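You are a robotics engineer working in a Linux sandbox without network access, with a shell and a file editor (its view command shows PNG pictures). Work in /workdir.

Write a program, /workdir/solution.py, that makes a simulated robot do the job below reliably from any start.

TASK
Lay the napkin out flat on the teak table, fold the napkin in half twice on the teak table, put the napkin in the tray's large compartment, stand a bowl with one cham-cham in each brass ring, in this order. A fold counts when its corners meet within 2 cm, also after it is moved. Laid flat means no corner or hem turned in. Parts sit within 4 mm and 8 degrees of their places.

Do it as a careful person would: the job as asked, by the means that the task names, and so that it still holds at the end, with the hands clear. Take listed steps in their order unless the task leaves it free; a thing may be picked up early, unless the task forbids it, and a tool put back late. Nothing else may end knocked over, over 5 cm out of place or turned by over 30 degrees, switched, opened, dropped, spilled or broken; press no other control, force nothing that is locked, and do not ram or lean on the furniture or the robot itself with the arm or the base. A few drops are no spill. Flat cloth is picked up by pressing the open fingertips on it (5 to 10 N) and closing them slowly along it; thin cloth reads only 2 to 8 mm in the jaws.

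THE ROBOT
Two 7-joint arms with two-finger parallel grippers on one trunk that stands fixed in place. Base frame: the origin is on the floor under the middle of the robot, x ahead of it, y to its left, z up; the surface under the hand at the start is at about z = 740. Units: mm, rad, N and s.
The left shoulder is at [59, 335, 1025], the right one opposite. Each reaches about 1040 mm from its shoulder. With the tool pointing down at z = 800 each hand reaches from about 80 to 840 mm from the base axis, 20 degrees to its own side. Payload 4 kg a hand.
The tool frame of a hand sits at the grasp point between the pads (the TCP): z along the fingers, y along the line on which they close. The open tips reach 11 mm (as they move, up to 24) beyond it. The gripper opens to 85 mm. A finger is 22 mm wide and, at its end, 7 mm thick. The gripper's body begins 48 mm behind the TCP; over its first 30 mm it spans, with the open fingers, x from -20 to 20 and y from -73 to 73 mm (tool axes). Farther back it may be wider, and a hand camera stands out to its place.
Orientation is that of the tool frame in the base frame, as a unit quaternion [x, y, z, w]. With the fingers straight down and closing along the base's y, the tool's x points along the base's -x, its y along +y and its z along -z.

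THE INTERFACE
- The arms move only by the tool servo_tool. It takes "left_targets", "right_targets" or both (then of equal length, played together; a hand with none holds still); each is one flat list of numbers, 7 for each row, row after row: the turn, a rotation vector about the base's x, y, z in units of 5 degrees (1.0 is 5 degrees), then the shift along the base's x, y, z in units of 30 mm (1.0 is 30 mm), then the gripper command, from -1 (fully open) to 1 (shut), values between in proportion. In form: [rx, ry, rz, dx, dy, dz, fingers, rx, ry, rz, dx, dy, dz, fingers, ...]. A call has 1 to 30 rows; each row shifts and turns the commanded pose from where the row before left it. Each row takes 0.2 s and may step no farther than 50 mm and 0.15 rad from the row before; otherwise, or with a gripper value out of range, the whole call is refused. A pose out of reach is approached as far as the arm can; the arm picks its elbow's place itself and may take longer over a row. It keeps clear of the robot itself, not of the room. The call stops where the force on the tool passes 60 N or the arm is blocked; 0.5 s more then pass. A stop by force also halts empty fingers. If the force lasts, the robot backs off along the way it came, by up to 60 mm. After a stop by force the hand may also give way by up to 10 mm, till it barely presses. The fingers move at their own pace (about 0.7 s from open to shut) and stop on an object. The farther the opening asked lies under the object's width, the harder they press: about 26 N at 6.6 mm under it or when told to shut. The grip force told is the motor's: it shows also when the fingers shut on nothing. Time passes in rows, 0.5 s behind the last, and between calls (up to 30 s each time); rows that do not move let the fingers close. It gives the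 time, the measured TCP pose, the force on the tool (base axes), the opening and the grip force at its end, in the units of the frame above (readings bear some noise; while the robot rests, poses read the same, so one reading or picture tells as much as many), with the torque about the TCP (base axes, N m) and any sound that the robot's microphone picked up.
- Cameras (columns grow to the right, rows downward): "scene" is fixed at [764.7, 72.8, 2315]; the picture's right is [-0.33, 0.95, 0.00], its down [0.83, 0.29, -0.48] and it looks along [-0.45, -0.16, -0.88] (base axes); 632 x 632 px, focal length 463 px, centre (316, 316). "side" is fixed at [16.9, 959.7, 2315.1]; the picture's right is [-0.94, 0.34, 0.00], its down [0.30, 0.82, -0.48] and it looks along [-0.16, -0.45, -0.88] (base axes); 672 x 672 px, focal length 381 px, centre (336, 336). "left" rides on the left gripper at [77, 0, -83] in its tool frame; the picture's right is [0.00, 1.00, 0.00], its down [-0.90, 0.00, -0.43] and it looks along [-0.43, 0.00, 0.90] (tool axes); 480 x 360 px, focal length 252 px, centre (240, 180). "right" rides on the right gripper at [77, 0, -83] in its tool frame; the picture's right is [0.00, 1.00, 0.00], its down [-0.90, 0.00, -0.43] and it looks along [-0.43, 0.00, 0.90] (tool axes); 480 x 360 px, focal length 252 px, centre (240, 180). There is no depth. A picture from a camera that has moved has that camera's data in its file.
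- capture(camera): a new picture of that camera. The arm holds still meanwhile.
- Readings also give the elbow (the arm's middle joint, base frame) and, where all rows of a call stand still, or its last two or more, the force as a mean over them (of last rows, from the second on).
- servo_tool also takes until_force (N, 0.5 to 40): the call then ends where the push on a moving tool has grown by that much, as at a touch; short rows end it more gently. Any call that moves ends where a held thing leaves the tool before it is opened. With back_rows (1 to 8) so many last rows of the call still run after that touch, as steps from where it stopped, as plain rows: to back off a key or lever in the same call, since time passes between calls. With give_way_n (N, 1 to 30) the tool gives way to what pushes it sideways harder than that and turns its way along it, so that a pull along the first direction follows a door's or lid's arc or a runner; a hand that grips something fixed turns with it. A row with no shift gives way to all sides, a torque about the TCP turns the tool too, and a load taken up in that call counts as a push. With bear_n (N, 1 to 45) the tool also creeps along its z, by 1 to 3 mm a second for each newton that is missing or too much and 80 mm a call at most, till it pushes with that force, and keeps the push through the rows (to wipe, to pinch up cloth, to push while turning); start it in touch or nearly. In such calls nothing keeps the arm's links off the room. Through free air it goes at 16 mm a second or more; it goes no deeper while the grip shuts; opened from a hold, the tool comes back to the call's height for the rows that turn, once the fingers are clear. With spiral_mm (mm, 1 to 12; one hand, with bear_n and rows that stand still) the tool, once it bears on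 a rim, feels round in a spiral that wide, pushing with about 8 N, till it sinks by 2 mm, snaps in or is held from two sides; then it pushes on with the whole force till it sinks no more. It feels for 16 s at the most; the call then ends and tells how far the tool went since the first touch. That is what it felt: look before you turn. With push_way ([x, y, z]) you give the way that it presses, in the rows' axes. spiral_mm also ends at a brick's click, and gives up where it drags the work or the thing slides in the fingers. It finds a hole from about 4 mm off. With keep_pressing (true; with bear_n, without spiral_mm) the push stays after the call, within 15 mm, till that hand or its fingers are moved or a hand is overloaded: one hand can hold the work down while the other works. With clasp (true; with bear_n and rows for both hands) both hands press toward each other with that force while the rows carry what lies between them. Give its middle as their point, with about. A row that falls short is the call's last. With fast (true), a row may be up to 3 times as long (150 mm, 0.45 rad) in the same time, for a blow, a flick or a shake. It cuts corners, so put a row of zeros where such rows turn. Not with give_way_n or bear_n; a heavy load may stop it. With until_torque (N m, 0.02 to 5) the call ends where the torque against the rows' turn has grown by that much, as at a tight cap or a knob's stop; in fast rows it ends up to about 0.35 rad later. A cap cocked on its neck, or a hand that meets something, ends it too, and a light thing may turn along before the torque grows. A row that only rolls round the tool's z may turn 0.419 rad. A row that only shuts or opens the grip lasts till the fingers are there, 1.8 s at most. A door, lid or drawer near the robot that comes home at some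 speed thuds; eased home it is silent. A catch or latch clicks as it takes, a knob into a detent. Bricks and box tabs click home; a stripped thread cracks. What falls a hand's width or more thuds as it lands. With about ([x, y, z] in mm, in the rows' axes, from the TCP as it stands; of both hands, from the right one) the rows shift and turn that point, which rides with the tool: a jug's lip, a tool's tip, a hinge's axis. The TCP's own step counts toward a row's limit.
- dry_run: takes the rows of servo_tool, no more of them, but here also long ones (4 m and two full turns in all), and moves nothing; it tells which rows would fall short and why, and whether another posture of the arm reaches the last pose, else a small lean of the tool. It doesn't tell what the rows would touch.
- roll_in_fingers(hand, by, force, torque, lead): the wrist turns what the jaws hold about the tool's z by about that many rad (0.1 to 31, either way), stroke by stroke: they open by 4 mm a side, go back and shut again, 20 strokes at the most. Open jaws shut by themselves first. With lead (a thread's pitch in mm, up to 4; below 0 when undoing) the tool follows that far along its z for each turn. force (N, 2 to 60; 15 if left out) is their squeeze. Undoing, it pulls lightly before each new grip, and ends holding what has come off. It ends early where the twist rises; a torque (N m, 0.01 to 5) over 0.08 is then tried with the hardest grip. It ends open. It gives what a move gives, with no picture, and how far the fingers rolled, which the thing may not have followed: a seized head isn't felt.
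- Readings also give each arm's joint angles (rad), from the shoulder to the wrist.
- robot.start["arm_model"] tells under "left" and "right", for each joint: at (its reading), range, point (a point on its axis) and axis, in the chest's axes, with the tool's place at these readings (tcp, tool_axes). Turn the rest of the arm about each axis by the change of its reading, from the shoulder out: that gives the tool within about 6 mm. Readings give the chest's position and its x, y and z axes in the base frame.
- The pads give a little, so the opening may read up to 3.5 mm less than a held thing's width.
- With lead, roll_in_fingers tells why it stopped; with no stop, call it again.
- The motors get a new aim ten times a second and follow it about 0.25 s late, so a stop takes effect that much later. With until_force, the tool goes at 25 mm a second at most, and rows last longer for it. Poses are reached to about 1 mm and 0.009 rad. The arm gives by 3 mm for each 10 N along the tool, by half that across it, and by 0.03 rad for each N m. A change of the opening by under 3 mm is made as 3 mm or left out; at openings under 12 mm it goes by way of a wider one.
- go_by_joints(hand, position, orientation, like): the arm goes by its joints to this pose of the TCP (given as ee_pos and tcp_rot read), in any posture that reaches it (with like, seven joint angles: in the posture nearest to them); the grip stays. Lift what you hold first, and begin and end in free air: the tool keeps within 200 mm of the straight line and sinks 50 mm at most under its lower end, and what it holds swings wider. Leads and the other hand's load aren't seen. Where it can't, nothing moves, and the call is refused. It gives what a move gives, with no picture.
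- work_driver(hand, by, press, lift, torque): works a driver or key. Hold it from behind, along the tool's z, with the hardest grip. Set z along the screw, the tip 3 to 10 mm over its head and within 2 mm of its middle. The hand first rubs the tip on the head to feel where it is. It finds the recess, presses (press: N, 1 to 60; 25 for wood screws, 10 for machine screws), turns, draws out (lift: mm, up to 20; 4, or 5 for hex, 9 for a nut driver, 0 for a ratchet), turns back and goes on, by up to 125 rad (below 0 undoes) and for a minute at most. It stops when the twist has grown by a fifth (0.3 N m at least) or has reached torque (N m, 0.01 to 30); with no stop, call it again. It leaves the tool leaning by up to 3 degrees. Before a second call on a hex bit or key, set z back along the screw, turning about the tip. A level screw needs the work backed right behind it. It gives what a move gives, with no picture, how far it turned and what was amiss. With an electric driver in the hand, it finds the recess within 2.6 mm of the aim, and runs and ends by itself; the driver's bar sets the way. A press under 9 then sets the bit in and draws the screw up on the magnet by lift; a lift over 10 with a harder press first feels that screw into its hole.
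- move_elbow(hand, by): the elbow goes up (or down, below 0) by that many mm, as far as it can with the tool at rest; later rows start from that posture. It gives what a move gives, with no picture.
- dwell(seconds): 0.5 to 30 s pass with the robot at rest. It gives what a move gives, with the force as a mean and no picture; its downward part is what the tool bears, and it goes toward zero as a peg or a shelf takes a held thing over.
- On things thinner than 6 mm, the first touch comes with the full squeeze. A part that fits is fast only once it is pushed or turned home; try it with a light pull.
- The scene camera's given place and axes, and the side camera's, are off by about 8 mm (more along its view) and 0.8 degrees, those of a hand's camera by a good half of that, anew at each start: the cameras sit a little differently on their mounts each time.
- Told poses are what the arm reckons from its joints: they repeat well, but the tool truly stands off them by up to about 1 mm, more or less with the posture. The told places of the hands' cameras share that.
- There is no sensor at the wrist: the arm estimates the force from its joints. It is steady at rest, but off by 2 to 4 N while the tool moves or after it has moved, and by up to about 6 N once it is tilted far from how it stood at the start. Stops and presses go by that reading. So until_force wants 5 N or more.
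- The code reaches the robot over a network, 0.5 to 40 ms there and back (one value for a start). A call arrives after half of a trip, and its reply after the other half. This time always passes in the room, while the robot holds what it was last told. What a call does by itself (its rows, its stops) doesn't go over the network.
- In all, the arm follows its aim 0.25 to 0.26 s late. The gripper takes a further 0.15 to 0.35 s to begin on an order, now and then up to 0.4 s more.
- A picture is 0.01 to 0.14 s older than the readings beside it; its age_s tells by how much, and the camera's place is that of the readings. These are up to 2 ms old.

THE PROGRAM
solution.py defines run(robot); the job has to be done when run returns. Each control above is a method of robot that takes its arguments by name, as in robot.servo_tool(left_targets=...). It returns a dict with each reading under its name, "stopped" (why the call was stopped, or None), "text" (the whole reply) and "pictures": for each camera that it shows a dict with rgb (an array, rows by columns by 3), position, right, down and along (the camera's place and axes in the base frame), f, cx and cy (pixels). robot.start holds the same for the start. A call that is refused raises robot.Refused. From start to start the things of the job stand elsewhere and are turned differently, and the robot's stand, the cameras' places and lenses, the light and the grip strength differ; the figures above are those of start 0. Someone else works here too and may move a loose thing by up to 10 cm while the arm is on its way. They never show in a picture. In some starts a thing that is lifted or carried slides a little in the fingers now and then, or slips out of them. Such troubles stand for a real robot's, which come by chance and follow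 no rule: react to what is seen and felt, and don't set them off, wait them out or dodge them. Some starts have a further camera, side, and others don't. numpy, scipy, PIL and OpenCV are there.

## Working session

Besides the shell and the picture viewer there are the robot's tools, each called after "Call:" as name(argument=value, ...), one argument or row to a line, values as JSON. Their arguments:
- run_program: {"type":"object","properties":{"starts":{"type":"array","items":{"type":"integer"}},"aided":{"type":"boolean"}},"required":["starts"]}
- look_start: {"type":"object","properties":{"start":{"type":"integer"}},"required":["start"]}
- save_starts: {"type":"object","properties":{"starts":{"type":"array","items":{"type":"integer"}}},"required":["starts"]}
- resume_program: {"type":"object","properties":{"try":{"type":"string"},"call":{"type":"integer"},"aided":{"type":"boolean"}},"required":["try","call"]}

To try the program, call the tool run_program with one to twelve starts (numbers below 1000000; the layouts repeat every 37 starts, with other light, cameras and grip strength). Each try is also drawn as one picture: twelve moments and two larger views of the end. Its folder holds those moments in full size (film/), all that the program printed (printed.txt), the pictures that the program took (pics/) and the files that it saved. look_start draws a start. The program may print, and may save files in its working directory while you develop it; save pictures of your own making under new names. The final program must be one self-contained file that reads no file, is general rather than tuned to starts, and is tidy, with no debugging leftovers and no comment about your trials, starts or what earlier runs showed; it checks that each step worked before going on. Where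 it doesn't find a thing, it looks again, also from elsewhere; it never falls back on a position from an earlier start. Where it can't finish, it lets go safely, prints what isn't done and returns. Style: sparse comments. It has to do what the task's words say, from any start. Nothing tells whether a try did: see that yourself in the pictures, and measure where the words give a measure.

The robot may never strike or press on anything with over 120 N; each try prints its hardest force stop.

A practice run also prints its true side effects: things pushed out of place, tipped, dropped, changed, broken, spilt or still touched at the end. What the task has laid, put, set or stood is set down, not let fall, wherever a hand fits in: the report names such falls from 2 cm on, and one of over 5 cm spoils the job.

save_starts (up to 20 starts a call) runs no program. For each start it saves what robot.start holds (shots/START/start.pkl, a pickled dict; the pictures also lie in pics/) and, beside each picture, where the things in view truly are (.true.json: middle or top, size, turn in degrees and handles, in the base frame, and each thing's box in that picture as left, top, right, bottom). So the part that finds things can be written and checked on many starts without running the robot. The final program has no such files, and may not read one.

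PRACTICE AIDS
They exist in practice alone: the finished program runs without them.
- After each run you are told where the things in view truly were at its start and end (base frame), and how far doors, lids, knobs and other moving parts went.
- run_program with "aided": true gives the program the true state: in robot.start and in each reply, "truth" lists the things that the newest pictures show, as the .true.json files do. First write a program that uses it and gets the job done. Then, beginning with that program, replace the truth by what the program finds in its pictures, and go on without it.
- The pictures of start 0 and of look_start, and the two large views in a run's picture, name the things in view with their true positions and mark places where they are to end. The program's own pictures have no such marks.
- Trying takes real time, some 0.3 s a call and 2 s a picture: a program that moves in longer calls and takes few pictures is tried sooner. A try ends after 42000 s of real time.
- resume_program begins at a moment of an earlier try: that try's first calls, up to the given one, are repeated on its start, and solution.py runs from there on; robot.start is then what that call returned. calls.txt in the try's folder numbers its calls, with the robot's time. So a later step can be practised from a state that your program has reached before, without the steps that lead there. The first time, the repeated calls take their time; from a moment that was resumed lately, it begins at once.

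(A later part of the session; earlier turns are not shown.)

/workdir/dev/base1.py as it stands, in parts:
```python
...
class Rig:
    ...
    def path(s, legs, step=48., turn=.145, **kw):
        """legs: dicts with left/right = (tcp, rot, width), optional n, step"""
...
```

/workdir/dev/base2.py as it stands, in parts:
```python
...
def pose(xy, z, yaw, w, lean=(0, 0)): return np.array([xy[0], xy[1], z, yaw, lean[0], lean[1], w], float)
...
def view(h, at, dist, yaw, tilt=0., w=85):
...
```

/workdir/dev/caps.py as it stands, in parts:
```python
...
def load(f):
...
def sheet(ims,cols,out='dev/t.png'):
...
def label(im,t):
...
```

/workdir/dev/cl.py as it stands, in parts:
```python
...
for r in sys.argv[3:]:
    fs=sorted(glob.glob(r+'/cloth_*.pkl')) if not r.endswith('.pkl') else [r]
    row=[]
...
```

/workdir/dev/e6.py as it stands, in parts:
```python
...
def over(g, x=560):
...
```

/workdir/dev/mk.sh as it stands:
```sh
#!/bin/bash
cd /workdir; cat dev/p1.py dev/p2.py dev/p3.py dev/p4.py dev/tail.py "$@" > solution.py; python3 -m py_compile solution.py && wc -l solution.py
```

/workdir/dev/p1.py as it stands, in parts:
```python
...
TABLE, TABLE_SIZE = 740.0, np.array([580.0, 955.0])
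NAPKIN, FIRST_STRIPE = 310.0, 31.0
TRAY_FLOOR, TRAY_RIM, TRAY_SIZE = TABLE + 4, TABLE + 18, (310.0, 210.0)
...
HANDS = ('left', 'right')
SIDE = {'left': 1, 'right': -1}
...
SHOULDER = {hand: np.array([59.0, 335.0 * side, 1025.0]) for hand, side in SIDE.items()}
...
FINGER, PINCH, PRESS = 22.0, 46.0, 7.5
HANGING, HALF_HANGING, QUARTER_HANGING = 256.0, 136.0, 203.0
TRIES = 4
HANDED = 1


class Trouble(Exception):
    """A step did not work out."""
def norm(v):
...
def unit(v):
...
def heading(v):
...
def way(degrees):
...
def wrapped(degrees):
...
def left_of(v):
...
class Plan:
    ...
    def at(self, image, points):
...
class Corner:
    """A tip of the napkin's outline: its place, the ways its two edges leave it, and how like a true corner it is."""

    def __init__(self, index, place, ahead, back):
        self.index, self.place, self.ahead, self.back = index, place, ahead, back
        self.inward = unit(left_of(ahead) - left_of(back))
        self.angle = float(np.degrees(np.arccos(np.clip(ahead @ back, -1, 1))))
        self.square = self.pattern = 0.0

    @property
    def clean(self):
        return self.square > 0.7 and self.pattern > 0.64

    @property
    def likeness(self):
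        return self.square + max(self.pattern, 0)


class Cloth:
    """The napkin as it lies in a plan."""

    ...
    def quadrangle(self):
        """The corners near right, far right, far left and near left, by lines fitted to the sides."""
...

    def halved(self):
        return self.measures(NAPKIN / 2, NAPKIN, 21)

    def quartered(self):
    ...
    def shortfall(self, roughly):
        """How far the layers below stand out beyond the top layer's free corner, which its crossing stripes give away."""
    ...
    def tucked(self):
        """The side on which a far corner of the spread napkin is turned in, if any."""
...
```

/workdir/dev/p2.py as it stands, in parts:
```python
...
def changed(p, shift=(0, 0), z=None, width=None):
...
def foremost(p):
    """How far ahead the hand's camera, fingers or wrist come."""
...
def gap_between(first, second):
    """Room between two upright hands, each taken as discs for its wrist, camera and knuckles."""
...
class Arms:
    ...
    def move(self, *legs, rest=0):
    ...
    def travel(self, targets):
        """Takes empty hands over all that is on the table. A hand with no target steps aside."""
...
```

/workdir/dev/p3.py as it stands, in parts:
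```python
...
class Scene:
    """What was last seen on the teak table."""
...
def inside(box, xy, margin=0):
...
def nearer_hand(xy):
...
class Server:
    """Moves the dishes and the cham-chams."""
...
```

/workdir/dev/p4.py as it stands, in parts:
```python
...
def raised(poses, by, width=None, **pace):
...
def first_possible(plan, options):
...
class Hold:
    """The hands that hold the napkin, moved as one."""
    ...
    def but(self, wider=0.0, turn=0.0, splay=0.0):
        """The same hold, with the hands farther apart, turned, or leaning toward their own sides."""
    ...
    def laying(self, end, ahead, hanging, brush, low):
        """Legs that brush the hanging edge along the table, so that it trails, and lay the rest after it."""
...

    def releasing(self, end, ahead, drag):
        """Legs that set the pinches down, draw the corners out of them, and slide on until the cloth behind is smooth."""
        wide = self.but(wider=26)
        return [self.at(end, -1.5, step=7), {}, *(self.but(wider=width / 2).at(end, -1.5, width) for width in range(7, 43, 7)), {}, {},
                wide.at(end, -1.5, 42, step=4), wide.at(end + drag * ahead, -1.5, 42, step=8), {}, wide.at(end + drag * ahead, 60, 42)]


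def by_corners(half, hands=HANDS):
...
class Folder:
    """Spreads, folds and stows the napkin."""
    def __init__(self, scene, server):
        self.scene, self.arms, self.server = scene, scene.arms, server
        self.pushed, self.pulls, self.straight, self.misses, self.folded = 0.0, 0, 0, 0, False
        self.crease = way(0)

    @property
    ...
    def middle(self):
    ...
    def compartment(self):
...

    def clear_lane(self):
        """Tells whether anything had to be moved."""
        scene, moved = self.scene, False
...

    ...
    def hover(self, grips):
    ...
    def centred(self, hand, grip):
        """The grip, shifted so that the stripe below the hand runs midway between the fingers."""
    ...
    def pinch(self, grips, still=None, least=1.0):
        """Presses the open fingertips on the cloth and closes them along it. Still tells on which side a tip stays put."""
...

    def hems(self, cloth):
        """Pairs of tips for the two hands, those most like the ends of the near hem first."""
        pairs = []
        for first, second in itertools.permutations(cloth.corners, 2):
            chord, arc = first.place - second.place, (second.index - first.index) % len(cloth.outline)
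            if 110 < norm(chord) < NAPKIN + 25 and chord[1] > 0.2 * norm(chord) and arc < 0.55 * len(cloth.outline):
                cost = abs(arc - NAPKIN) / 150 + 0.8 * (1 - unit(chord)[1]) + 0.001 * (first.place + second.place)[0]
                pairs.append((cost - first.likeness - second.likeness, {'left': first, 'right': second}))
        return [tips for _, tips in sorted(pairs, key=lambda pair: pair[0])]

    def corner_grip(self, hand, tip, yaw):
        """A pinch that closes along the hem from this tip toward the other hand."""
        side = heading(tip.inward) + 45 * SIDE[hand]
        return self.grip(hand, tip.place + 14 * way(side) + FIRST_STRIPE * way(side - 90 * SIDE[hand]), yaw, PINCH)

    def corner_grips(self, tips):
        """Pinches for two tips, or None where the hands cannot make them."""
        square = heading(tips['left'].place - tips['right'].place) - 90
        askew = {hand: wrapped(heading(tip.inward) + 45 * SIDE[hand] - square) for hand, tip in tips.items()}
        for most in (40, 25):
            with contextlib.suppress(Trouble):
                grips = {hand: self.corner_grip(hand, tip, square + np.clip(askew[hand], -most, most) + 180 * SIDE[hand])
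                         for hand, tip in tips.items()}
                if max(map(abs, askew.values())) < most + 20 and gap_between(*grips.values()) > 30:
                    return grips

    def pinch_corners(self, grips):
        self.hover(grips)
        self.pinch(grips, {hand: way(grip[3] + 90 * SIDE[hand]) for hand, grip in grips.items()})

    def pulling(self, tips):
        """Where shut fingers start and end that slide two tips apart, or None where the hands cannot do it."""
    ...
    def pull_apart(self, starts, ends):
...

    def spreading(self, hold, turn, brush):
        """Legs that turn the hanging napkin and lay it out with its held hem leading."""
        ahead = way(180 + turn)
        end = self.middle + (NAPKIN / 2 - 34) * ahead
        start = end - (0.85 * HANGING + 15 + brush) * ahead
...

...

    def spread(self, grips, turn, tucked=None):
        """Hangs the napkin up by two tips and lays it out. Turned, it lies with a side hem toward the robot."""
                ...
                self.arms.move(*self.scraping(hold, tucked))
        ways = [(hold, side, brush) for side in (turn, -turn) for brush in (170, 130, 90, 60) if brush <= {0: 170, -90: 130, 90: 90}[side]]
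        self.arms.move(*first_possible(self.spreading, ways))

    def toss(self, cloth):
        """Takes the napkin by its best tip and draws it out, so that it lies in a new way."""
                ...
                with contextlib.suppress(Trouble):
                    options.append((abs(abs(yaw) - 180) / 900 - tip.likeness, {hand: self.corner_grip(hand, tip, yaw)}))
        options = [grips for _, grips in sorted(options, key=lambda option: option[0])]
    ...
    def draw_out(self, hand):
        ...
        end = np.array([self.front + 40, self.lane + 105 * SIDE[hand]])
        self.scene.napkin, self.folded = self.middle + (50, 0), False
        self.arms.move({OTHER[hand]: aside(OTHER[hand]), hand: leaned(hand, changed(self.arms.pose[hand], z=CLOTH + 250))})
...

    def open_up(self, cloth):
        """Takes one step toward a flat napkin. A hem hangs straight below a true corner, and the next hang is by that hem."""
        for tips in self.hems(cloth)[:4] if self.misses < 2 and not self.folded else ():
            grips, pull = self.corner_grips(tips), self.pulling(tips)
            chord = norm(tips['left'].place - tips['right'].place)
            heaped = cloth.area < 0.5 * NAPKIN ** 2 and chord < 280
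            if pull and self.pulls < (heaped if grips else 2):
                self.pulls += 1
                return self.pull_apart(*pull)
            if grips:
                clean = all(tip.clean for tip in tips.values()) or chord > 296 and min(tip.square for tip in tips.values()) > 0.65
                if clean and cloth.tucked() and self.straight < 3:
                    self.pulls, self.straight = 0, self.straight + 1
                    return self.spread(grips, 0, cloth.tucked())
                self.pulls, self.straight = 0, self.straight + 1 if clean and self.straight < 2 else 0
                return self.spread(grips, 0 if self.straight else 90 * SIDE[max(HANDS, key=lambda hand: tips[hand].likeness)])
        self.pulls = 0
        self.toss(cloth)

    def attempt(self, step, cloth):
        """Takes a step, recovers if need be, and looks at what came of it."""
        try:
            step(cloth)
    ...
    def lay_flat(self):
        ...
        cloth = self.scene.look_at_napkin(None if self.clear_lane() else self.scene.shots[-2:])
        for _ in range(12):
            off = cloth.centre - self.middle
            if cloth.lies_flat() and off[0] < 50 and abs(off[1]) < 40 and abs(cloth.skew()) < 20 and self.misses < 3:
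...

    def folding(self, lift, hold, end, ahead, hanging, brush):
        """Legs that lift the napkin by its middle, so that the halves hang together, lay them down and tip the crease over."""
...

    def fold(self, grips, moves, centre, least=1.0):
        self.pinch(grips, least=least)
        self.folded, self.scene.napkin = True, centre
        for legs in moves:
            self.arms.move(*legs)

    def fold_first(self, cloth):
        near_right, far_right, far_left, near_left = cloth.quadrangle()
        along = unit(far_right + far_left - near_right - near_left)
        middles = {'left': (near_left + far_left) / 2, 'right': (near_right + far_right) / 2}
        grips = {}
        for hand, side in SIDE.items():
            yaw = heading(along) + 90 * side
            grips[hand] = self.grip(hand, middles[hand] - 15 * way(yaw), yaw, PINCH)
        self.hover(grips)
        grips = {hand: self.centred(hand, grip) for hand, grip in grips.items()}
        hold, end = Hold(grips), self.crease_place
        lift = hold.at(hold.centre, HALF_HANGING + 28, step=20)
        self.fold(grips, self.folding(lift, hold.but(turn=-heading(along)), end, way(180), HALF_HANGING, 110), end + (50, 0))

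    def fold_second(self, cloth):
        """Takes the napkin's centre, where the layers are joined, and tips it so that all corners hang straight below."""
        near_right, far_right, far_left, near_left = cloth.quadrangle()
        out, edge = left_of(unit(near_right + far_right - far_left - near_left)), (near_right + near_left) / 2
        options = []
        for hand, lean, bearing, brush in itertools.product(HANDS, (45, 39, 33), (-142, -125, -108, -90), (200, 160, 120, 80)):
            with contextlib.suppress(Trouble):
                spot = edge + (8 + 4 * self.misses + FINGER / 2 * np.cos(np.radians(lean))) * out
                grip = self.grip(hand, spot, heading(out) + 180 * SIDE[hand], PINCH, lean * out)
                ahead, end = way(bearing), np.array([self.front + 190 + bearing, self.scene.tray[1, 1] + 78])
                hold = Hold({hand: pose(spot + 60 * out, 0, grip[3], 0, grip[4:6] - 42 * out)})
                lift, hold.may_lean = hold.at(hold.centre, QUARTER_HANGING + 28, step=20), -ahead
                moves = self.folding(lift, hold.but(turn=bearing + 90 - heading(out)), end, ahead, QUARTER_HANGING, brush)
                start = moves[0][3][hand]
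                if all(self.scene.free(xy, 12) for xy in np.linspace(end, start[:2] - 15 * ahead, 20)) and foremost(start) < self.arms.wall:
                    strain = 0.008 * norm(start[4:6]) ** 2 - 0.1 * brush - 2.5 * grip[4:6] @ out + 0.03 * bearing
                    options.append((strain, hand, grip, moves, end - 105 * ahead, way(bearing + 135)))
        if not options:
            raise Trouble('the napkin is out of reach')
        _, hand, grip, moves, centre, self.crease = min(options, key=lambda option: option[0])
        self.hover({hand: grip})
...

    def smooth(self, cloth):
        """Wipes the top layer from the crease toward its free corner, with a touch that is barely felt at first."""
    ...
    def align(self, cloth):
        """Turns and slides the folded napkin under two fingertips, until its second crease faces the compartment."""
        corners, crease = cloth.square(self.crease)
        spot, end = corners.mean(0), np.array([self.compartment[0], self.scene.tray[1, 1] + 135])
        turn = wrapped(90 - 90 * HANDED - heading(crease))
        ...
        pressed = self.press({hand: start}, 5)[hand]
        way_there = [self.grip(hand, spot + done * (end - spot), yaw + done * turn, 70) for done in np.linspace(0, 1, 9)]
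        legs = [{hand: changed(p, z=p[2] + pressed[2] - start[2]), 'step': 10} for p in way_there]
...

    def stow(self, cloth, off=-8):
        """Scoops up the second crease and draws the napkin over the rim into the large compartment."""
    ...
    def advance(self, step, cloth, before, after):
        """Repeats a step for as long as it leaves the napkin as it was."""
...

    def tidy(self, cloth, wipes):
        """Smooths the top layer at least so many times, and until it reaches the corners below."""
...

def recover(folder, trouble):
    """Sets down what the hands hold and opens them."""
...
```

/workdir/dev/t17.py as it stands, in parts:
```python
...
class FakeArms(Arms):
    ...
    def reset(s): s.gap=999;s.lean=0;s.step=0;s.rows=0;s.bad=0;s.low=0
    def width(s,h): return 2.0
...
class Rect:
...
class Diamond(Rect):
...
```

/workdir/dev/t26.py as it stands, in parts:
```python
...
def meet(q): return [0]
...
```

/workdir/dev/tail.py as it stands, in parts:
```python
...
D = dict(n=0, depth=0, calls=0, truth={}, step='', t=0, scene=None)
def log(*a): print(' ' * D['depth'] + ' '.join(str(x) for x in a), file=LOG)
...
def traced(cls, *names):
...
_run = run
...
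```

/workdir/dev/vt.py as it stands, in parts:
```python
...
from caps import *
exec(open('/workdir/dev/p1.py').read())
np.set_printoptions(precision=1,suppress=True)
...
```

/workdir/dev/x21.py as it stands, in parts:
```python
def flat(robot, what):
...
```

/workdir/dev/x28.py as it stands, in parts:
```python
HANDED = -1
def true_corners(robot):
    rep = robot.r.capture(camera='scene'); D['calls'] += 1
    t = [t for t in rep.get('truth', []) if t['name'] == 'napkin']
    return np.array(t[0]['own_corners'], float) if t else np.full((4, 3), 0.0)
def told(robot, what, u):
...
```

```bash
cd /workdir; for r in runs/07[4-9]*; do echo $r; grep -E "RESULT|TROUBLE|Error|real|GRIP" $r/log.txt | cut -c1-170; done; python3 dev/f2.py 5 300 '.' 'runs/07[45]*'
```

```text
runs/074_start615
 GRIP right [ 465.4  194.8  749.2 -178.7   45.     1.    46. ] start [ 634.8 -174.4  977.  -180.     3.    -0.     0. ] end [ 634.8  265.6  758.6 -180.    16.8   14.4    
 RESULT  hang max 26 u [16.  7. -7.  1.] v [  3.   4.  -4. -15.] z [28. 31. 28. 40.] K [ 634. -160.] head -45 w [84.7, 2.5]
 RESULT  laid max 14 u [ 7. -3.  3.  2.] v [ -4.   3.  -3. -10.] z [3. 2. 1. 1.] K [658.  81.] head -45 w [84.7, 2.5]
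RESULT fold short 12 max 14 u [ 7. -4.  4.  3.] v [ -3.   3.  -3. -10.] z [3. 2. 1. 1.] K [658.  81.] head -36 w [84.7, 85.1]
 TROUBLE stopped in row 29 (left hand): the held thing left the tool; the commanded pose is now the measured one
real 173
runs/075_start618
 GRIP right [ 344.8  -13.7  749.2 -177.6   45.     1.9   46. ] start [ 434.8 -380.   977.  -180.     3.    -0.     0. ] end [ 434.8   60.   755.  -180.     3.    -0.     
 RESULT  hang max 66 u [ 13. -13.  13. -26.] v [ 19.  28. -28. -33.] z [40. 31. 39. 39.] K [ 453. -382.] head -45 w [85.1, 1.9]
 RESULT  laid max 80 u [33. -7.  7.  8.] v [-43.  25. -25.   4.] z [ 1.  2. 11.  3.] K [ 452. -118.] head -45 w [85.1, 1.9]
RESULT fold short 3 max 80 u [36. -9.  9.  8.] v [-41.  24. -24.   4.] z [ 1.  2. 10.  3.] K [ 452. -112.] head -41 w [85.1, 85.1]
RESULT twist short 2 max 73 u [34. -9.  9.  7.] v [-36.  22. -22.   6.] z [ 1.  2. 13.  3.] K [375.  -6.] head -176 w [85.1, 84.0]
RESULT wipe short 6 max 69 u [43. -7.  7. 11.] v [-23.  26. -26.   1.] z [1. 3. 3. 3.] K [382.  14.] head 177 w [85.1, 85.1]
RESULT wipe short 3 max 61 u [38. -6.  6. 10.] v [ -3.  30. -30.  -4.] z [1. 2. 3. 3.] K [382.  22.] head 174 w [85.1, 85.1]
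real 212
```

View /workdir/dev/t.png

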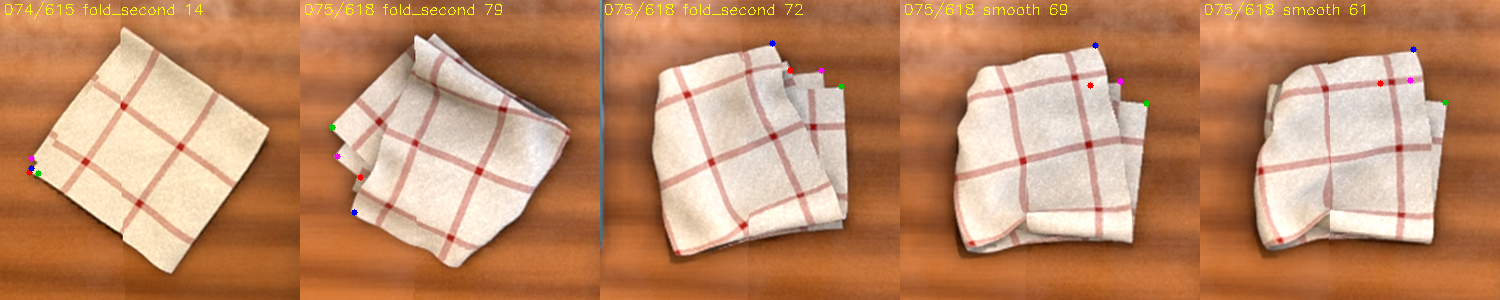

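```bash
cd /workdir; for r in runs/065* runs/062* runs/069* runs/07[45]*; do echo -n "${r:5} "; awk '/^> fold_second/{f=1} /^> (stow|smooth|toss|spread|look)/{if(f)exit} f' $r/log.txt | awk '/> pinch/{g=1} g' | grep servo | tail -n +2 | head -9 | sed -E 's/.*servo [0-9.]+ [lr] \[[^]]*\] F\[ *[-0-9.]+ +[-0-9.]+ +([-0-9.]+) *\] w([0-9.]+)\/([-0-9.]+).*/\2(\1)/' | tr '\n' ' '; echo; done; grep -n "inset\|spot = edge" dev/p4_065.py dev/x20.py dev/x19.py | cut -c1-220; ls runs/075_start618/film | head -20
```

```text
065_start593 45.5(3.3) 2.1(7.2) 2.1(-1.) 2.1(-0.5) 2.1(-2.1) 2.1(-0.3) 24.1(-2.7) 
065_start596 45.1(1.5) 2.4(5.2) 2.0(-1.9) 2.0(-1.5) 2.0(0.7) 2.0(2.2) 24.0(-0.3) 
065_start598 45.6(5.3) 4.3(6.6) 4.3(6.7) 4.3(6.7) 4.3(6.8) 1.9(-0.8) 1.9(-1.1) 1.9(-0.9) 2.5(0.5) 
065_start601 46.5(5.4) 1.2(3.9) 1.2(-1.1) 1.2(-2.) 1.2(-0.4) 1.2(-0.8) 24.4(-1.1) 
065_start605 46.1(1.) 2.2(3.1) 2.2(-2.4) 2.2(-1.4) 2.2(-2.3) 2.2(0.7) 24.1(0.) 
065_start609 45.3(3.3) 2.1(8.4) 2.1(0.9) 2.1(1.9) 2.1(1.4) 2.1(2.9) 23.9(0.8) 
065_start612 46.1(4.5) 2.9(8.8) 2.9(-1.) 2.9(-0.9) 2.9(-1.) 2.9(2.4) 23.7(-0.1) 
065_start614 45.6(9.4) 6.7(11.1) 6.7(11.3) 6.7(11.2) 6.7(11.2) 2.5(3.9) 2.5(3.2) 2.5(-1.1) 2.5(1.) 
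065_start615 46.7(5.5) 2.1(6.7) 2.1(0.7) 2.1(-0.3) 2.1(1.5) 2.1(0.5) 23.9(0.6) 
065_start618 46.4(4.9) 1.9(8.1) 1.9(-2.5) 1.9(-1.3) 1.9(0.6) 1.9(2.3) 24.0(0.8) 
065_start622 45.1(3.9) 5.9(7.6) 5.9(7.5) 5.9(7.5) 5.9(7.6) 1.7(-1.6) 1.7(-0.4) 1.7(-0.1) 1.7(1.6) 
065_start626 
062_start562 
069_start622 45.1(7.3) 2.0(6.3) 2.0(-0.5) 2.0(-0.8) 2.0(1.) 2.0(2.4) 24.1(0.1) 
074_start615 46.0(6.7) 4.4(5.2) 4.4(5.1) 4.4(5.2) 4.4(4.1) 2.5(0.) 2.5(0.9) 2.5(0.6) 2.5(-0.5) 
075_start618 46.4(5.5) 1.9(6.8) 1.9(-0.5) 1.9(-0.3) 1.9(-0.2) 1.9(-1.) 1.9(0.3) 1.9(-0.2) 24.0(-1.) 
dev/p4_065.py:375:                spot = edge + (8 + 4 * self.misses + FINGER / 2 * np.cos(np.radians(lean))) * out
dev/x19.py:5:def fold2(f, cloth, robot, inset=14, lean=45, pitch=42, hanging=200, brush=80, W=PINCH, shift=60):
dev/x19.py:9:    spot, end = (near_right + near_left) / 2 + inset * out, np.array([f.front + 100, f.scene.tray[1, 1] + 72])
dev/x19.py:30:    fold2(f, cloth, robot, **[dict(inset=14, lean=45, pitch=42), dict(inset=12, lean=28, pitch=38), dict(inset=4, lean=8, pitch=30, hanging=205)][V])
00_0s.png
01_19s.png
02_44s.png
03_67s.png
04_87s.png
05_109s.png
06_142s.png
07_170s.png
08_201s.png
09_231s.png
10_270s.png
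11_284s.png
```

```bash
cd /workdir; cat > dev/f3.py <<'E'
import sys,glob,pickle,cv2,numpy as np,re
sys.path.insert(0,'/workdir/dev')
from caps import sheet,label
# f3.py cols size regex runs...: whole plans with tips and true corners; only looks from the first one matching regex on
cols,size,what=int(sys.argv[1]),int(sys.argv[2]),sys.argv[3];ims=[]
for r in sorted(sum([glob.glob(a) for a in sys.argv[4:]],[])):
    on=False
    for f in sorted(glob.glob(r+'/cloth_*.pkl')):
        d=pickle.load(open(f,'rb'));on=on or re.search(what,d['after'])
        if not on: continue
        im=d['rgb'].astype('f');im=np.ascontiguousarray((255*np.clip(im/np.percentile(im,99),0,1)**.9).astype('u1'))
        lo,hi=d['outline'].min(0),d['outline'].max(0);c=(lo+hi)/2-d['origin'];h=max(190,(hi-lo).max()/2+12);k=size/(2*h)
        im=cv2.warpAffine(cv2.GaussianBlur(im,(0,0),.5/k if k<1 else .3),np.array([[k,0,size/2-k*c[1]],[0,k,size/2-k*c[0]]]),(size,size),flags=cv2.INTER_CUBIC)
        px=lambda p:tuple(int(round(v)) for v in ((np.array(p[:2])-d['origin']-c)*k+size/2)[::-1])
        for p,sq,pat in d['corners']:
            cv2.circle(im,px(p),7,(0,255,255),1);cv2.putText(im,'%d'%(10*(sq+max(pat,0))),(px(p)[0]+6,px(p)[1]-4),0,.36,(0,255,255),1)
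        if d['truth']:
            for i,p in enumerate(d['truth'][0]['own_corners']): cv2.circle(im,px(p),3,[(255,0,0),(0,200,0),(0,0,255),(255,0,255)][i],-1)
        ims.append(label(im,f.split('start')[1][:3]+' '+f[-6:-4]+' '+d['after'][-12:]))
sheet(ims,cols)
E
python3 dev/f3.py 7 225 'toss' 'runs/071*'
```

```text
(no output)
```

View /workdir/dev/t.png

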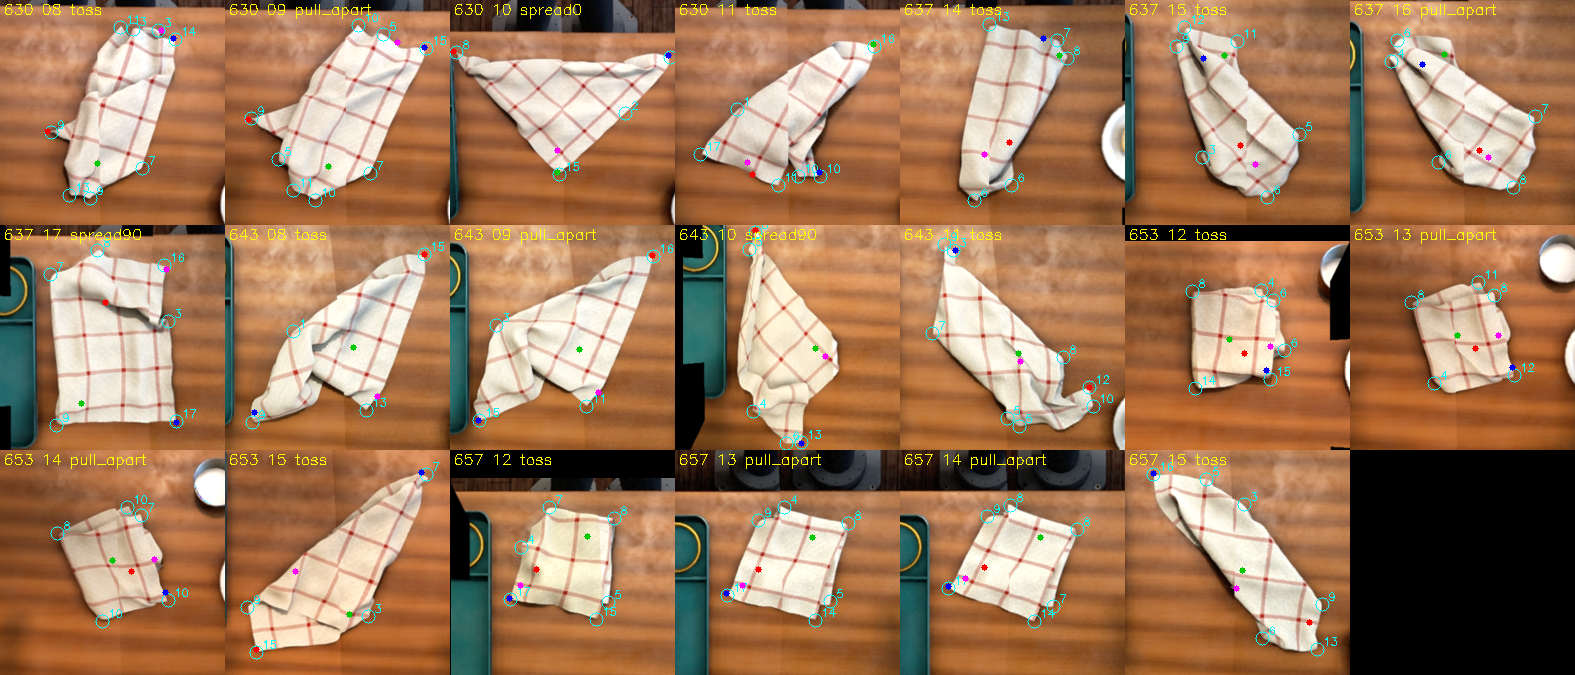

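```bash
cd /workdir
python3 - <<'E'
p=open('dev/p1.py').read()
p=p.replace("HANDED = 1\n","HANDED = -1\n")
open('dev/p1.py','w').write(p)
p=open('dev/p4.py').read()
def rep(a,b):
    global p
    assert p.count(a)==1,(p.count(a),a); p=p.replace(a,b)
def between(a,b,new):
    global p
    i=p.index(a);j=p.index(b,i);p=p[:i]+new+p[j:]
rep("""        self.pushed, self.pulls, self.straight, self.misses, self.folded = 0.0, 0, 0, 0, False
        self.crease = way(0)
""","""        self.pushed, self.pulls, self.straight, self.misses, self.tosses = 0.0, 0, 0, 0, 0
        self.folded, self.crease = False, way(180)
""")
between("    @property\n    def crease_place","    @property\n    def compartment",'''    @property
    def folding_hand(self):
        return nearer_hand(self.scene.tray[1] + (0, 80))

    @property
    def crease_place(self):
        """Where the first crease is to lie: far enough from the shoulder for a leaning hand to take it."""
        sideways = self.lane - SHOULDER[self.folding_hand][1]
        return np.array([max(self.front + 50, 298 + np.sqrt(max(272 ** 2 - sideways ** 2, 0))), self.lane])

''')
between("    def hems(self, cloth):","    def pinch_corners",'''    def hems(self, cloth):
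        """Pairs of tips for the two hands, those most like the ends of the near hem first. With each goes 1, or -1 for a far hem."""
        pairs = []
        for (first, second), near in itertools.product(itertools.permutations(cloth.corners, 2), (1, -1)):
            chord, arc = first.place - second.place, near * (second.index - first.index) % len(cloth.outline)
            if 110 < norm(chord) < NAPKIN + 25 and chord[1] > 0.2 * norm(chord) and arc < 0.55 * len(cloth.outline):
                cost = abs(arc - NAPKIN) / 150 + 0.8 * (1 - unit(chord)[1]) + 0.001 * (first.place + second.place)[0] - 0.25 * near
                pairs.append((cost - first.likeness - second.likeness, {'left': first, 'right': second}, near))
        return [pair[1:] for pair in sorted(pairs, key=lambda pair: pair[0])]

    def corner_grip(self, hand, tip, yaw, near=1):
        """A pinch that closes along the hem from this tip toward the other hand."""
        side = heading(tip.inward) + 45 * SIDE[hand] * near
        spot = tip.place + 14 * way(side) + FIRST_STRIPE * way(side - 90 * SIDE[hand] * near)
        return self.grip(hand, spot + np.clip(0.4 * (70 - tip.angle), 0, 14) * tip.inward, yaw, PINCH)

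    def corner_grips(self, tips, near=1):
        """Pinches for two tips, or None where the hands cannot make them."""
        square = heading(tips['left'].place - tips['right'].place) - 90
        askew = {hand: wrapped(heading(near * tip.inward) + 45 * SIDE[hand] * near - square) for hand, tip in tips.items()}
        for most in (40, 25):
            with contextlib.suppress(Trouble):
                grips = {hand: self.corner_grip(hand, tip, square + np.clip(askew[hand], -most, most) + 180 * SIDE[hand], near)
                         for hand, tip in tips.items()}
                if (max(map(abs, askew.values())) < most + 20 and gap_between(*grips.values()) > 30
                        and max(map(foremost, grips.values())) < self.arms.wall):
                    return grips

''')
rep('''    def spreading(self, hold, turn, brush):
        """Legs that turn the hanging napkin and lay it out with its held hem leading."""
        ahead = way(180 + turn)
''','''    def spreading(self, hold, turn, ahead, brush):
        """Legs that turn the hanging napkin and lay it out with its held hem leading."""
''')
rep("def spread(self, grips, turn, tucked=None):","def spread(self, grips, turn, near=1, tucked=None):")
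rep("""        ways = [(hold, side, brush) for side in (turn, -turn) for brush in (170, 130, 90, 60) if brush <= {0: 170, -90: 130, 90: 90}[side]]
""","""        ways = [(hold, side, -near * way(side), brush) for side in (turn, -turn) for brush in (170, 130, 90, 60)
                if brush <= {0: 170, -90: 130, 90: 90}[near * side]]
""")
rep("options.append((abs(abs(yaw) - 180) / 900 - tip.likeness, {hand: self.corner_grip(hand, tip, yaw)}))",
    "options.append((abs(abs(yaw) - 180) / 900 - tip.likeness - tip.pattern, {hand: self.corner_grip(hand, tip, yaw)}))")
rep("self.scene.napkin, self.folded = self.middle + (50, 0), False","self.scene.napkin = self.middle + (50, 0)")
between("    def open_up(self, cloth):","    def attempt(",'''    def open_up(self, cloth):
        """Takes one step toward a flat napkin. A hem hangs straight below a true corner, and the next hang is by that hem."""
        stacked = self.folded and cloth.area < 0.33 * NAPKIN ** 2 and cloth.length() < 270
        for tips, near in self.hems(cloth)[self.misses:6] if self.misses < 3 and not stacked else ():
            grips, pull = self.corner_grips(tips, near), near > 0 and self.pulling(tips)
            chord = norm(tips['left'].place - tips['right'].place)
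            heaped = cloth.area < 0.5 * NAPKIN ** 2 and chord < 280 and not self.folded
            if pull and self.pulls < (heaped if grips else 2 - self.folded):
                self.pulls += 1
                return self.pull_apart(*pull)
            if grips:
                clean = all(tip.clean for tip in tips.values()) or chord > 296 and min(tip.square for tip in tips.values()) > 0.65
                clean &= near > 0
                if clean and cloth.tucked() and self.straight < 3:
                    self.pulls, self.straight = 0, self.straight + 1
                    return self.spread(grips, 0, near, cloth.tucked())
                self.pulls, self.straight = 0, self.straight + 1 if clean and self.straight < 2 else 0
                return self.spread(grips, 0 if self.straight else 90 * SIDE[max(HANDS, key=lambda hand: tips[hand].likeness)], near)
        self.pulls = 0
        self.toss(cloth)

''')
rep("for _ in range(12):\n            off =","for _ in range(16):\n            off =")
between("    def folding(self","    def smooth(",'''    def fold(self, grips, moves, centre, least=1.0):
        self.pinch(grips, least=least)
        self.folded, self.scene.napkin = True, centre
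        for legs in moves:
            self.arms.move(*legs)

    def halving(self, hold, turn, brush):
        """Legs that lift the napkin by its middle, so that the halves hang together, and lay them down toward the robot."""
        lift, hold = hold.at(hold.centre, HALF_HANGING + 28, step=20), hold.but(turn=turn)
        start, *legs = hold.laying(self.crease_place, way(180), HALF_HANGING, brush, 13)
        if max(foremost(start[hand]) for hand in HANDS) > self.arms.wall - 5:
            raise Trouble('the wall is too near')
        return ([lift, dict(raised({hand: start[hand] for hand in HANDS}, 14), step=20), {'rows': 4}, start, *legs],
                hold.tipping(self.crease_place, way(180)))

    def fold_first(self, cloth):
        near_right, far_right, far_left, near_left = cloth.quadrangle()
        along = unit(far_right + far_left - near_right - near_left)
        middles = {'left': (near_left + far_left) / 2, 'right': (near_right + far_right) / 2}
        grips = {}
        for hand, side in SIDE.items():
            yaw = heading(along) + 90 * side
            grips[hand] = self.grip(hand, middles[hand] - 15 * way(yaw), yaw, PINCH)
        self.hover(grips)
        grips = {hand: self.centred(hand, grip) for hand, grip in grips.items()}
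        moves = first_possible(self.halving, [(Hold(grips), -heading(along), brush) for brush in (110, 90, 70, 50, 30)])
        self.fold(grips, moves, self.crease_place + (50, 0))

    def quartering(self, cloth, hand, lean):
        """The pinch at the napkin's centre, and legs that tip it so that all corners hang straight below, and lay it out.

        On the way the tray's rim combs the lowest layer smooth.
        """
        near_right, far_right, far_left, near_left = cloth.quadrangle()
        out = left_of(unit(near_right + far_right - far_left - near_left))
        spot = (near_right + near_left) / 2 + (9 + 6 * self.misses + FINGER / 2 * np.cos(np.radians(lean))) * out
        grip = self.grip(hand, spot, heading(out) + 180 * SIDE[hand], PINCH, lean * out)
        hold = Hold({hand: pose(spot + 60 * out, 0, grip[3], 0, grip[4:6] - 42 * out)})
        lift, hold = hold.at(hold.centre, QUARTER_HANGING + 28, step=20), hold.but(turn=-heading(out))
        path = ((-150, 195, 22), (-90, 150, 22), (-30, 105, 22), (30, 62, 20), (80, 36, 16), (232, 28, 16), (245, 13, 14), (260, 13, 9))
        return grip, ([lift, hold.at(self.rim - (0, 180), QUARTER_HANGING + 32, step=20), {'rows': 4}],
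                      [hold.at(self.rim + (0, ahead), height, step=step) for ahead, height, step in path],
                      hold.tipping(self.rim + (0, path[-1][0]), way(90)))

    def fold_second(self, cloth):
        hand = self.folding_hand
        grip, moves = first_possible(self.quartering, [(cloth, hand, lean) for lean in (45, 42, 39, 36, 33, 28)])
        self.hover({hand: grip})
        self.crease = way(-45)
        self.fold({hand: self.centred(hand, grip)}, moves, self.rim + (0, 155), least=1.45)

''')
rep("    def clear_lane(self):",'''    @property
    def rim(self):
        """The middle of the large compartment's rim on the lane's side."""
        return np.array([self.compartment[0], self.scene.tray[1, 1]])

    def clear_lane(self):''')
rep("    def releasing(self, end, ahead, drag):",'''    def tipping(self, end, ahead):
        """Legs that let a crease go and tip it over."""
        return [dict(self.at(end + 12 * ahead, 13, 24), rows=2), {}, {}, self.at(end + 43 * ahead, 14, 24, step=12),
                self.at(end + 43 * ahead, 60, 24)]

    def releasing(self, end, ahead, drag):''')
between("        way_there = [self.grip","    def stow(",'''        path = [self.grip(hand, spot + done * (end - spot), yaw + done * turn, 70) for done in np.linspace(0, 1, 9)]
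        self.scene.napkin, self.crease = end, way(heading(crease) + turn)
        self.arms.move(*({hand: changed(p, z=p[2] + pressed[2] - start[2]), 'step': 10} for p in path), rest=1)
        with contextlib.suppress(Trouble):
            self.arms.move(raised({hand: stop}, 30, step=15))

''')
rep("corners.mean(0), np.array([self.compartment[0], self.scene.tray[1, 1] + 135])","corners.mean(0), self.rim + (0, 125)")
between("    def tidy(self","def recover(",'''    def tidy(self, cloth):
        """Smooths the top layer until it reaches the corners below."""
        for done in range(4):
            if cloth.shortfall(self.crease) < 7 + done or not cloth.quartered():
                break
            cloth = self.attempt(self.smooth, cloth)
        return cloth

    def fold_and_stow(self):
        cloth = self.advance(self.fold_first, self.lay_flat(), Cloth.lies_flat, Cloth.halved)
        cloth = self.advance(self.fold_second, cloth, Cloth.halved, Cloth.quartered)
        cloth = self.tidy(self.attempt(self.align, cloth))
        cloth = self.advance(self.stow, cloth, lambda cloth: cloth.quartered() and not inside(self.scene.tray, cloth.centre), self.stowed)
        self.tidy(cloth)


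''')
open('dev/p4.py','w').write(p)
p=open('dev/p1.py').read()
rep("    def halved(self):",'''    def length(self):
        return 2 * cv2.minEnclosingCircle(self.outline.astype(np.float32))[1]

    def halved(self):''')
open('dev/p1.py','w').write(p)
E
cat > dev/x29.py <<'E'
def true_corners(robot):
    rep = robot.r.capture(camera='scene'); D['calls'] += 1
    t = [t for t in rep.get('truth', []) if t['name'] == 'napkin']
    return np.array(t[0]['own_corners'], float) if t else np.full((4, 3), 0.0)
def told(K, what, u):
    K = K[D['order'][::HANDED]]; m = K[1:3, :2].mean(0)
    log('RESULT', what, 'max', max(meet(K)), 'u', ((K[:, :2] - m) @ u).round(), 'v', ((K[:, :2] - m) @ left_of(u) * HANDED).round(), 'z', (K[:, 2] - 740).round(), 'head', round(heading(u)))
traced(Folder, 'align')
LIMIT, SERVE = 560, False
def trial(robot):
    last = lambda: np.array(D['truth']['napkin'][0]['own_corners'], float)
    def fold(s, grips, moves, centre, least=1.0):
        s.pinch(grips, least=least); s.folded, s.scene.napkin = True, centre
        for k, legs in enumerate(moves):
            s.arms.move(*legs)
            if len(grips) == 1 and k == 0: told(true_corners(robot), 'hang w%.1f' % s.arms.width(*grips), s.crease)
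    Folder.fold = fold
    _a = Folder.attempt
    def attempt(s, step, cloth):
        name = step.__name__
        if D['t'] > LIMIT and name == 'open_up': raise Trouble('enough')
        if name == 'fold_first': D['order'] = [int(np.argmin(np.linalg.norm(last()[:, :2] - cloth.quadrangle()[i], axis=1))) for i in (2, 3, 0, 1)]; log('ORDER', D['order'])
        cloth = _a(s, step, cloth)
        if name in ('fold_second', 'align', 'smooth', 'stow'):
            told(last(), '%s short %.0f rect %s' % (name[-6:], cloth.shortfall(s.crease), np.sort(cv2.minAreaRect(cloth.outline.astype('f'))[1]).round()), cloth.square(s.crease)[1])
        return cloth
    Folder.attempt = attempt
    _fs = Folder.fold_and_stow
    def fs(s):
        if D['t'] > LIMIT: raise Trouble('enough')
        _fs(s)
    Folder.fold_and_stow = fs
    if not SERVE: Server.serve = lambda s: None
    _run(robot)
E
cat > dev/t27.py <<'E'
exec(open('/workdir/dev/t17.py').read().split('_fold=Folder.fold')[0])
np.set_printoptions(precision=0,suppress=True)
tables=set()
for k in range(37):
    d=json.load(open(glob.glob(f'/workdir/shots/{k}/pics/*scene*.true.json')[0]));d=d if isinstance(d,list) else d['things']
    tables|={tuple((t.get('centre') or t.get('top'))[:2]) for t in d if t['name']=='teak table'}
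for c in sorted(tables):
    c=np.array(c);arms=FakeArms();sc=Scene(arms);sc.table=c+np.outer((-.5,.5),TABLE_SIZE);sc.tray=c+(-100,-308)+np.outer((-.5,.5),TRAY_SIZE);sc.plate=c+(60,-203+343+70);sc.bowls=[c+(-200,-203+370+38)]
    arms.wall=sc.table[1,0]+5;f=Folder(sc,None);f.centred=lambda h,g:g;o=[];flat=Rect(f.middle,155,155);f.stretch=lambda half,xy,h:by_corners(114)
    far={'left':Corner(0,flat.q[2],way(180),way(-90)),'right':Corner(1,flat.q[1],way(90),way(180))}
    for name,job in dict(farL=lambda:f.spread(f.corner_grips(far,-1),90,-1),farR=lambda:f.spread(f.corner_grips(far,-1),-90,-1),s0=lambda:f.spread(f.corner_grips(flat.tips()),0),f1=lambda:f.fold_first(flat),f2=lambda:f.fold_second(Rect(f.crease_place+(50,0),80,158)),al=lambda:f.align(Diamond(sc.napkin)),sm=lambda:f.smooth(Rect(sc.napkin,80,80)),st=lambda:f.stow(Rect(sc.napkin,80,80)),sm2=lambda:f.smooth(Rect(sc.napkin,80,80))).items():
        arms.travel({h:view(h,np.array([f.middle[0],f.lane+95*sd,TABLE]),340,90*sd) for h,sd in SIDE.items()});arms.reset()
        try: job();o.append(f'{name} l{arms.lean:.0f}'+(f' GAP{arms.gap:.0f}' if arms.gap<25 else '')+(f' STEP{arms.step:.0f}' if arms.step>49.5 else '')+(f' FAR{arms.bad:.0f}' if arms.bad>726 else ''))
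        except Exception as t: o.append(name+' X '+str(t)[-24:])
    print(c,f.folding_hand[0],f.crease_place,'|'.join(o))
E
python3 dev/t27.py
```

```text
[483. -92.] r [ 469. -124.] farL l24|farR l24|s0 l14|f1 l4|f2 l45|al l0|sm l12|st l8|sm2 l12
[483. -42.] r [373. -74.] farL l18|farR l15|s0 l10|f1 l2|f2 l45|al l0|sm l12|st l8|sm2 l12
[483.   8.] r [350. -24.] farL l14|farR l14|s0 l6|f1 l2|f2 l45|al l0|sm l12|st l8|sm2 l12
[483.  58.] r [350.  26.] farL l14|farR l14|s0 l6|f1 l2|f2 l45|al l0|sm l12|st l8|sm2 l12
[ 533. -242.] r [ 563. -274.] farL l46|farR l40|s0 l32|f1 l24|f2 l45|al l0|sm l12|st l8|sm2 l12
[533. -42.] r [373. -74.] farL l18|farR l15|s0 l16|f1 l2|f2 l45|al l0|sm l12|st l8|sm2 l12
[533.   8.] r [350. -24.] farL l14|farR l14|s0 l12|f1 l2|f2 l45|al l0|sm l12|st l8|sm2 l12
[533.  58.] r [350.  26.] farL l14|farR l14|s0 l12|f1 l2|f2 l45|al l0|sm l12|st l8|sm2 l12
[ 583. -142.] r [ 517. -174.] farL l33|farR l40|s0 l26|f1 l18|f2 l45|al l0|sm l12|st l8|sm2 l12
[583. -92.] r [ 469. -124.] farL l25|farR l30|s0 l22|f1 l8|f2 l45|al l0|sm l12|st l8|sm2 l12
[583. -42.] r [378. -74.] farL l20|farR l20|s0 l20|f1 l2|f2 l45|al l0|sm l12|st l8|sm2 l12
[ 633. -142.] r [ 517. -174.] farL l35|farR l40|s0 l32|f1 l18|f2 l45|al l0|sm l12|st l8|sm2 l12
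[633. -92.] r [ 469. -124.] farL l29|farR l40|s0 l30|f1 l8|f2 l45|al l0|sm l12|st l8|sm2 l12
[633. -42.] r [428. -74.] farL l23|farR l34|s0 l26|f1 l2|f2 l45|al l0|sm l12|st l8|sm2 l12
[683. -92.] r [ 478. -124.] farL l33 FAR728|farR l37 FAR728|s0 l36|f1 l8|f2 l45|al l0|sm l12|st l8|sm2 l12
[683.   8.] r [478. -24.] farL l34|farR l38|s0 l30|f1 l2|f2 l45|al l0|sm l12|st l8|sm2 l12
[683. 208.] l [519. 176.] farL l43 FAR727|farR l35 FAR727|s0 l40|f1 l18|f2 l45|al l0|sm l12|st l8|sm2 l12
[683. 308.] l [564. 276.] farL l71 FAR729|farR l49 FAR729|s0 l48|f1 l34|f2 l45|al l0|sm l12|st l7|sm2 l12
[ 733. -142.] r [ 528. -174.] farL l45 FAR728|farR l52 FAR728|s0 l48|f1 l20|f2 l45|al l0|sm l12|st l8|sm2 l12
```

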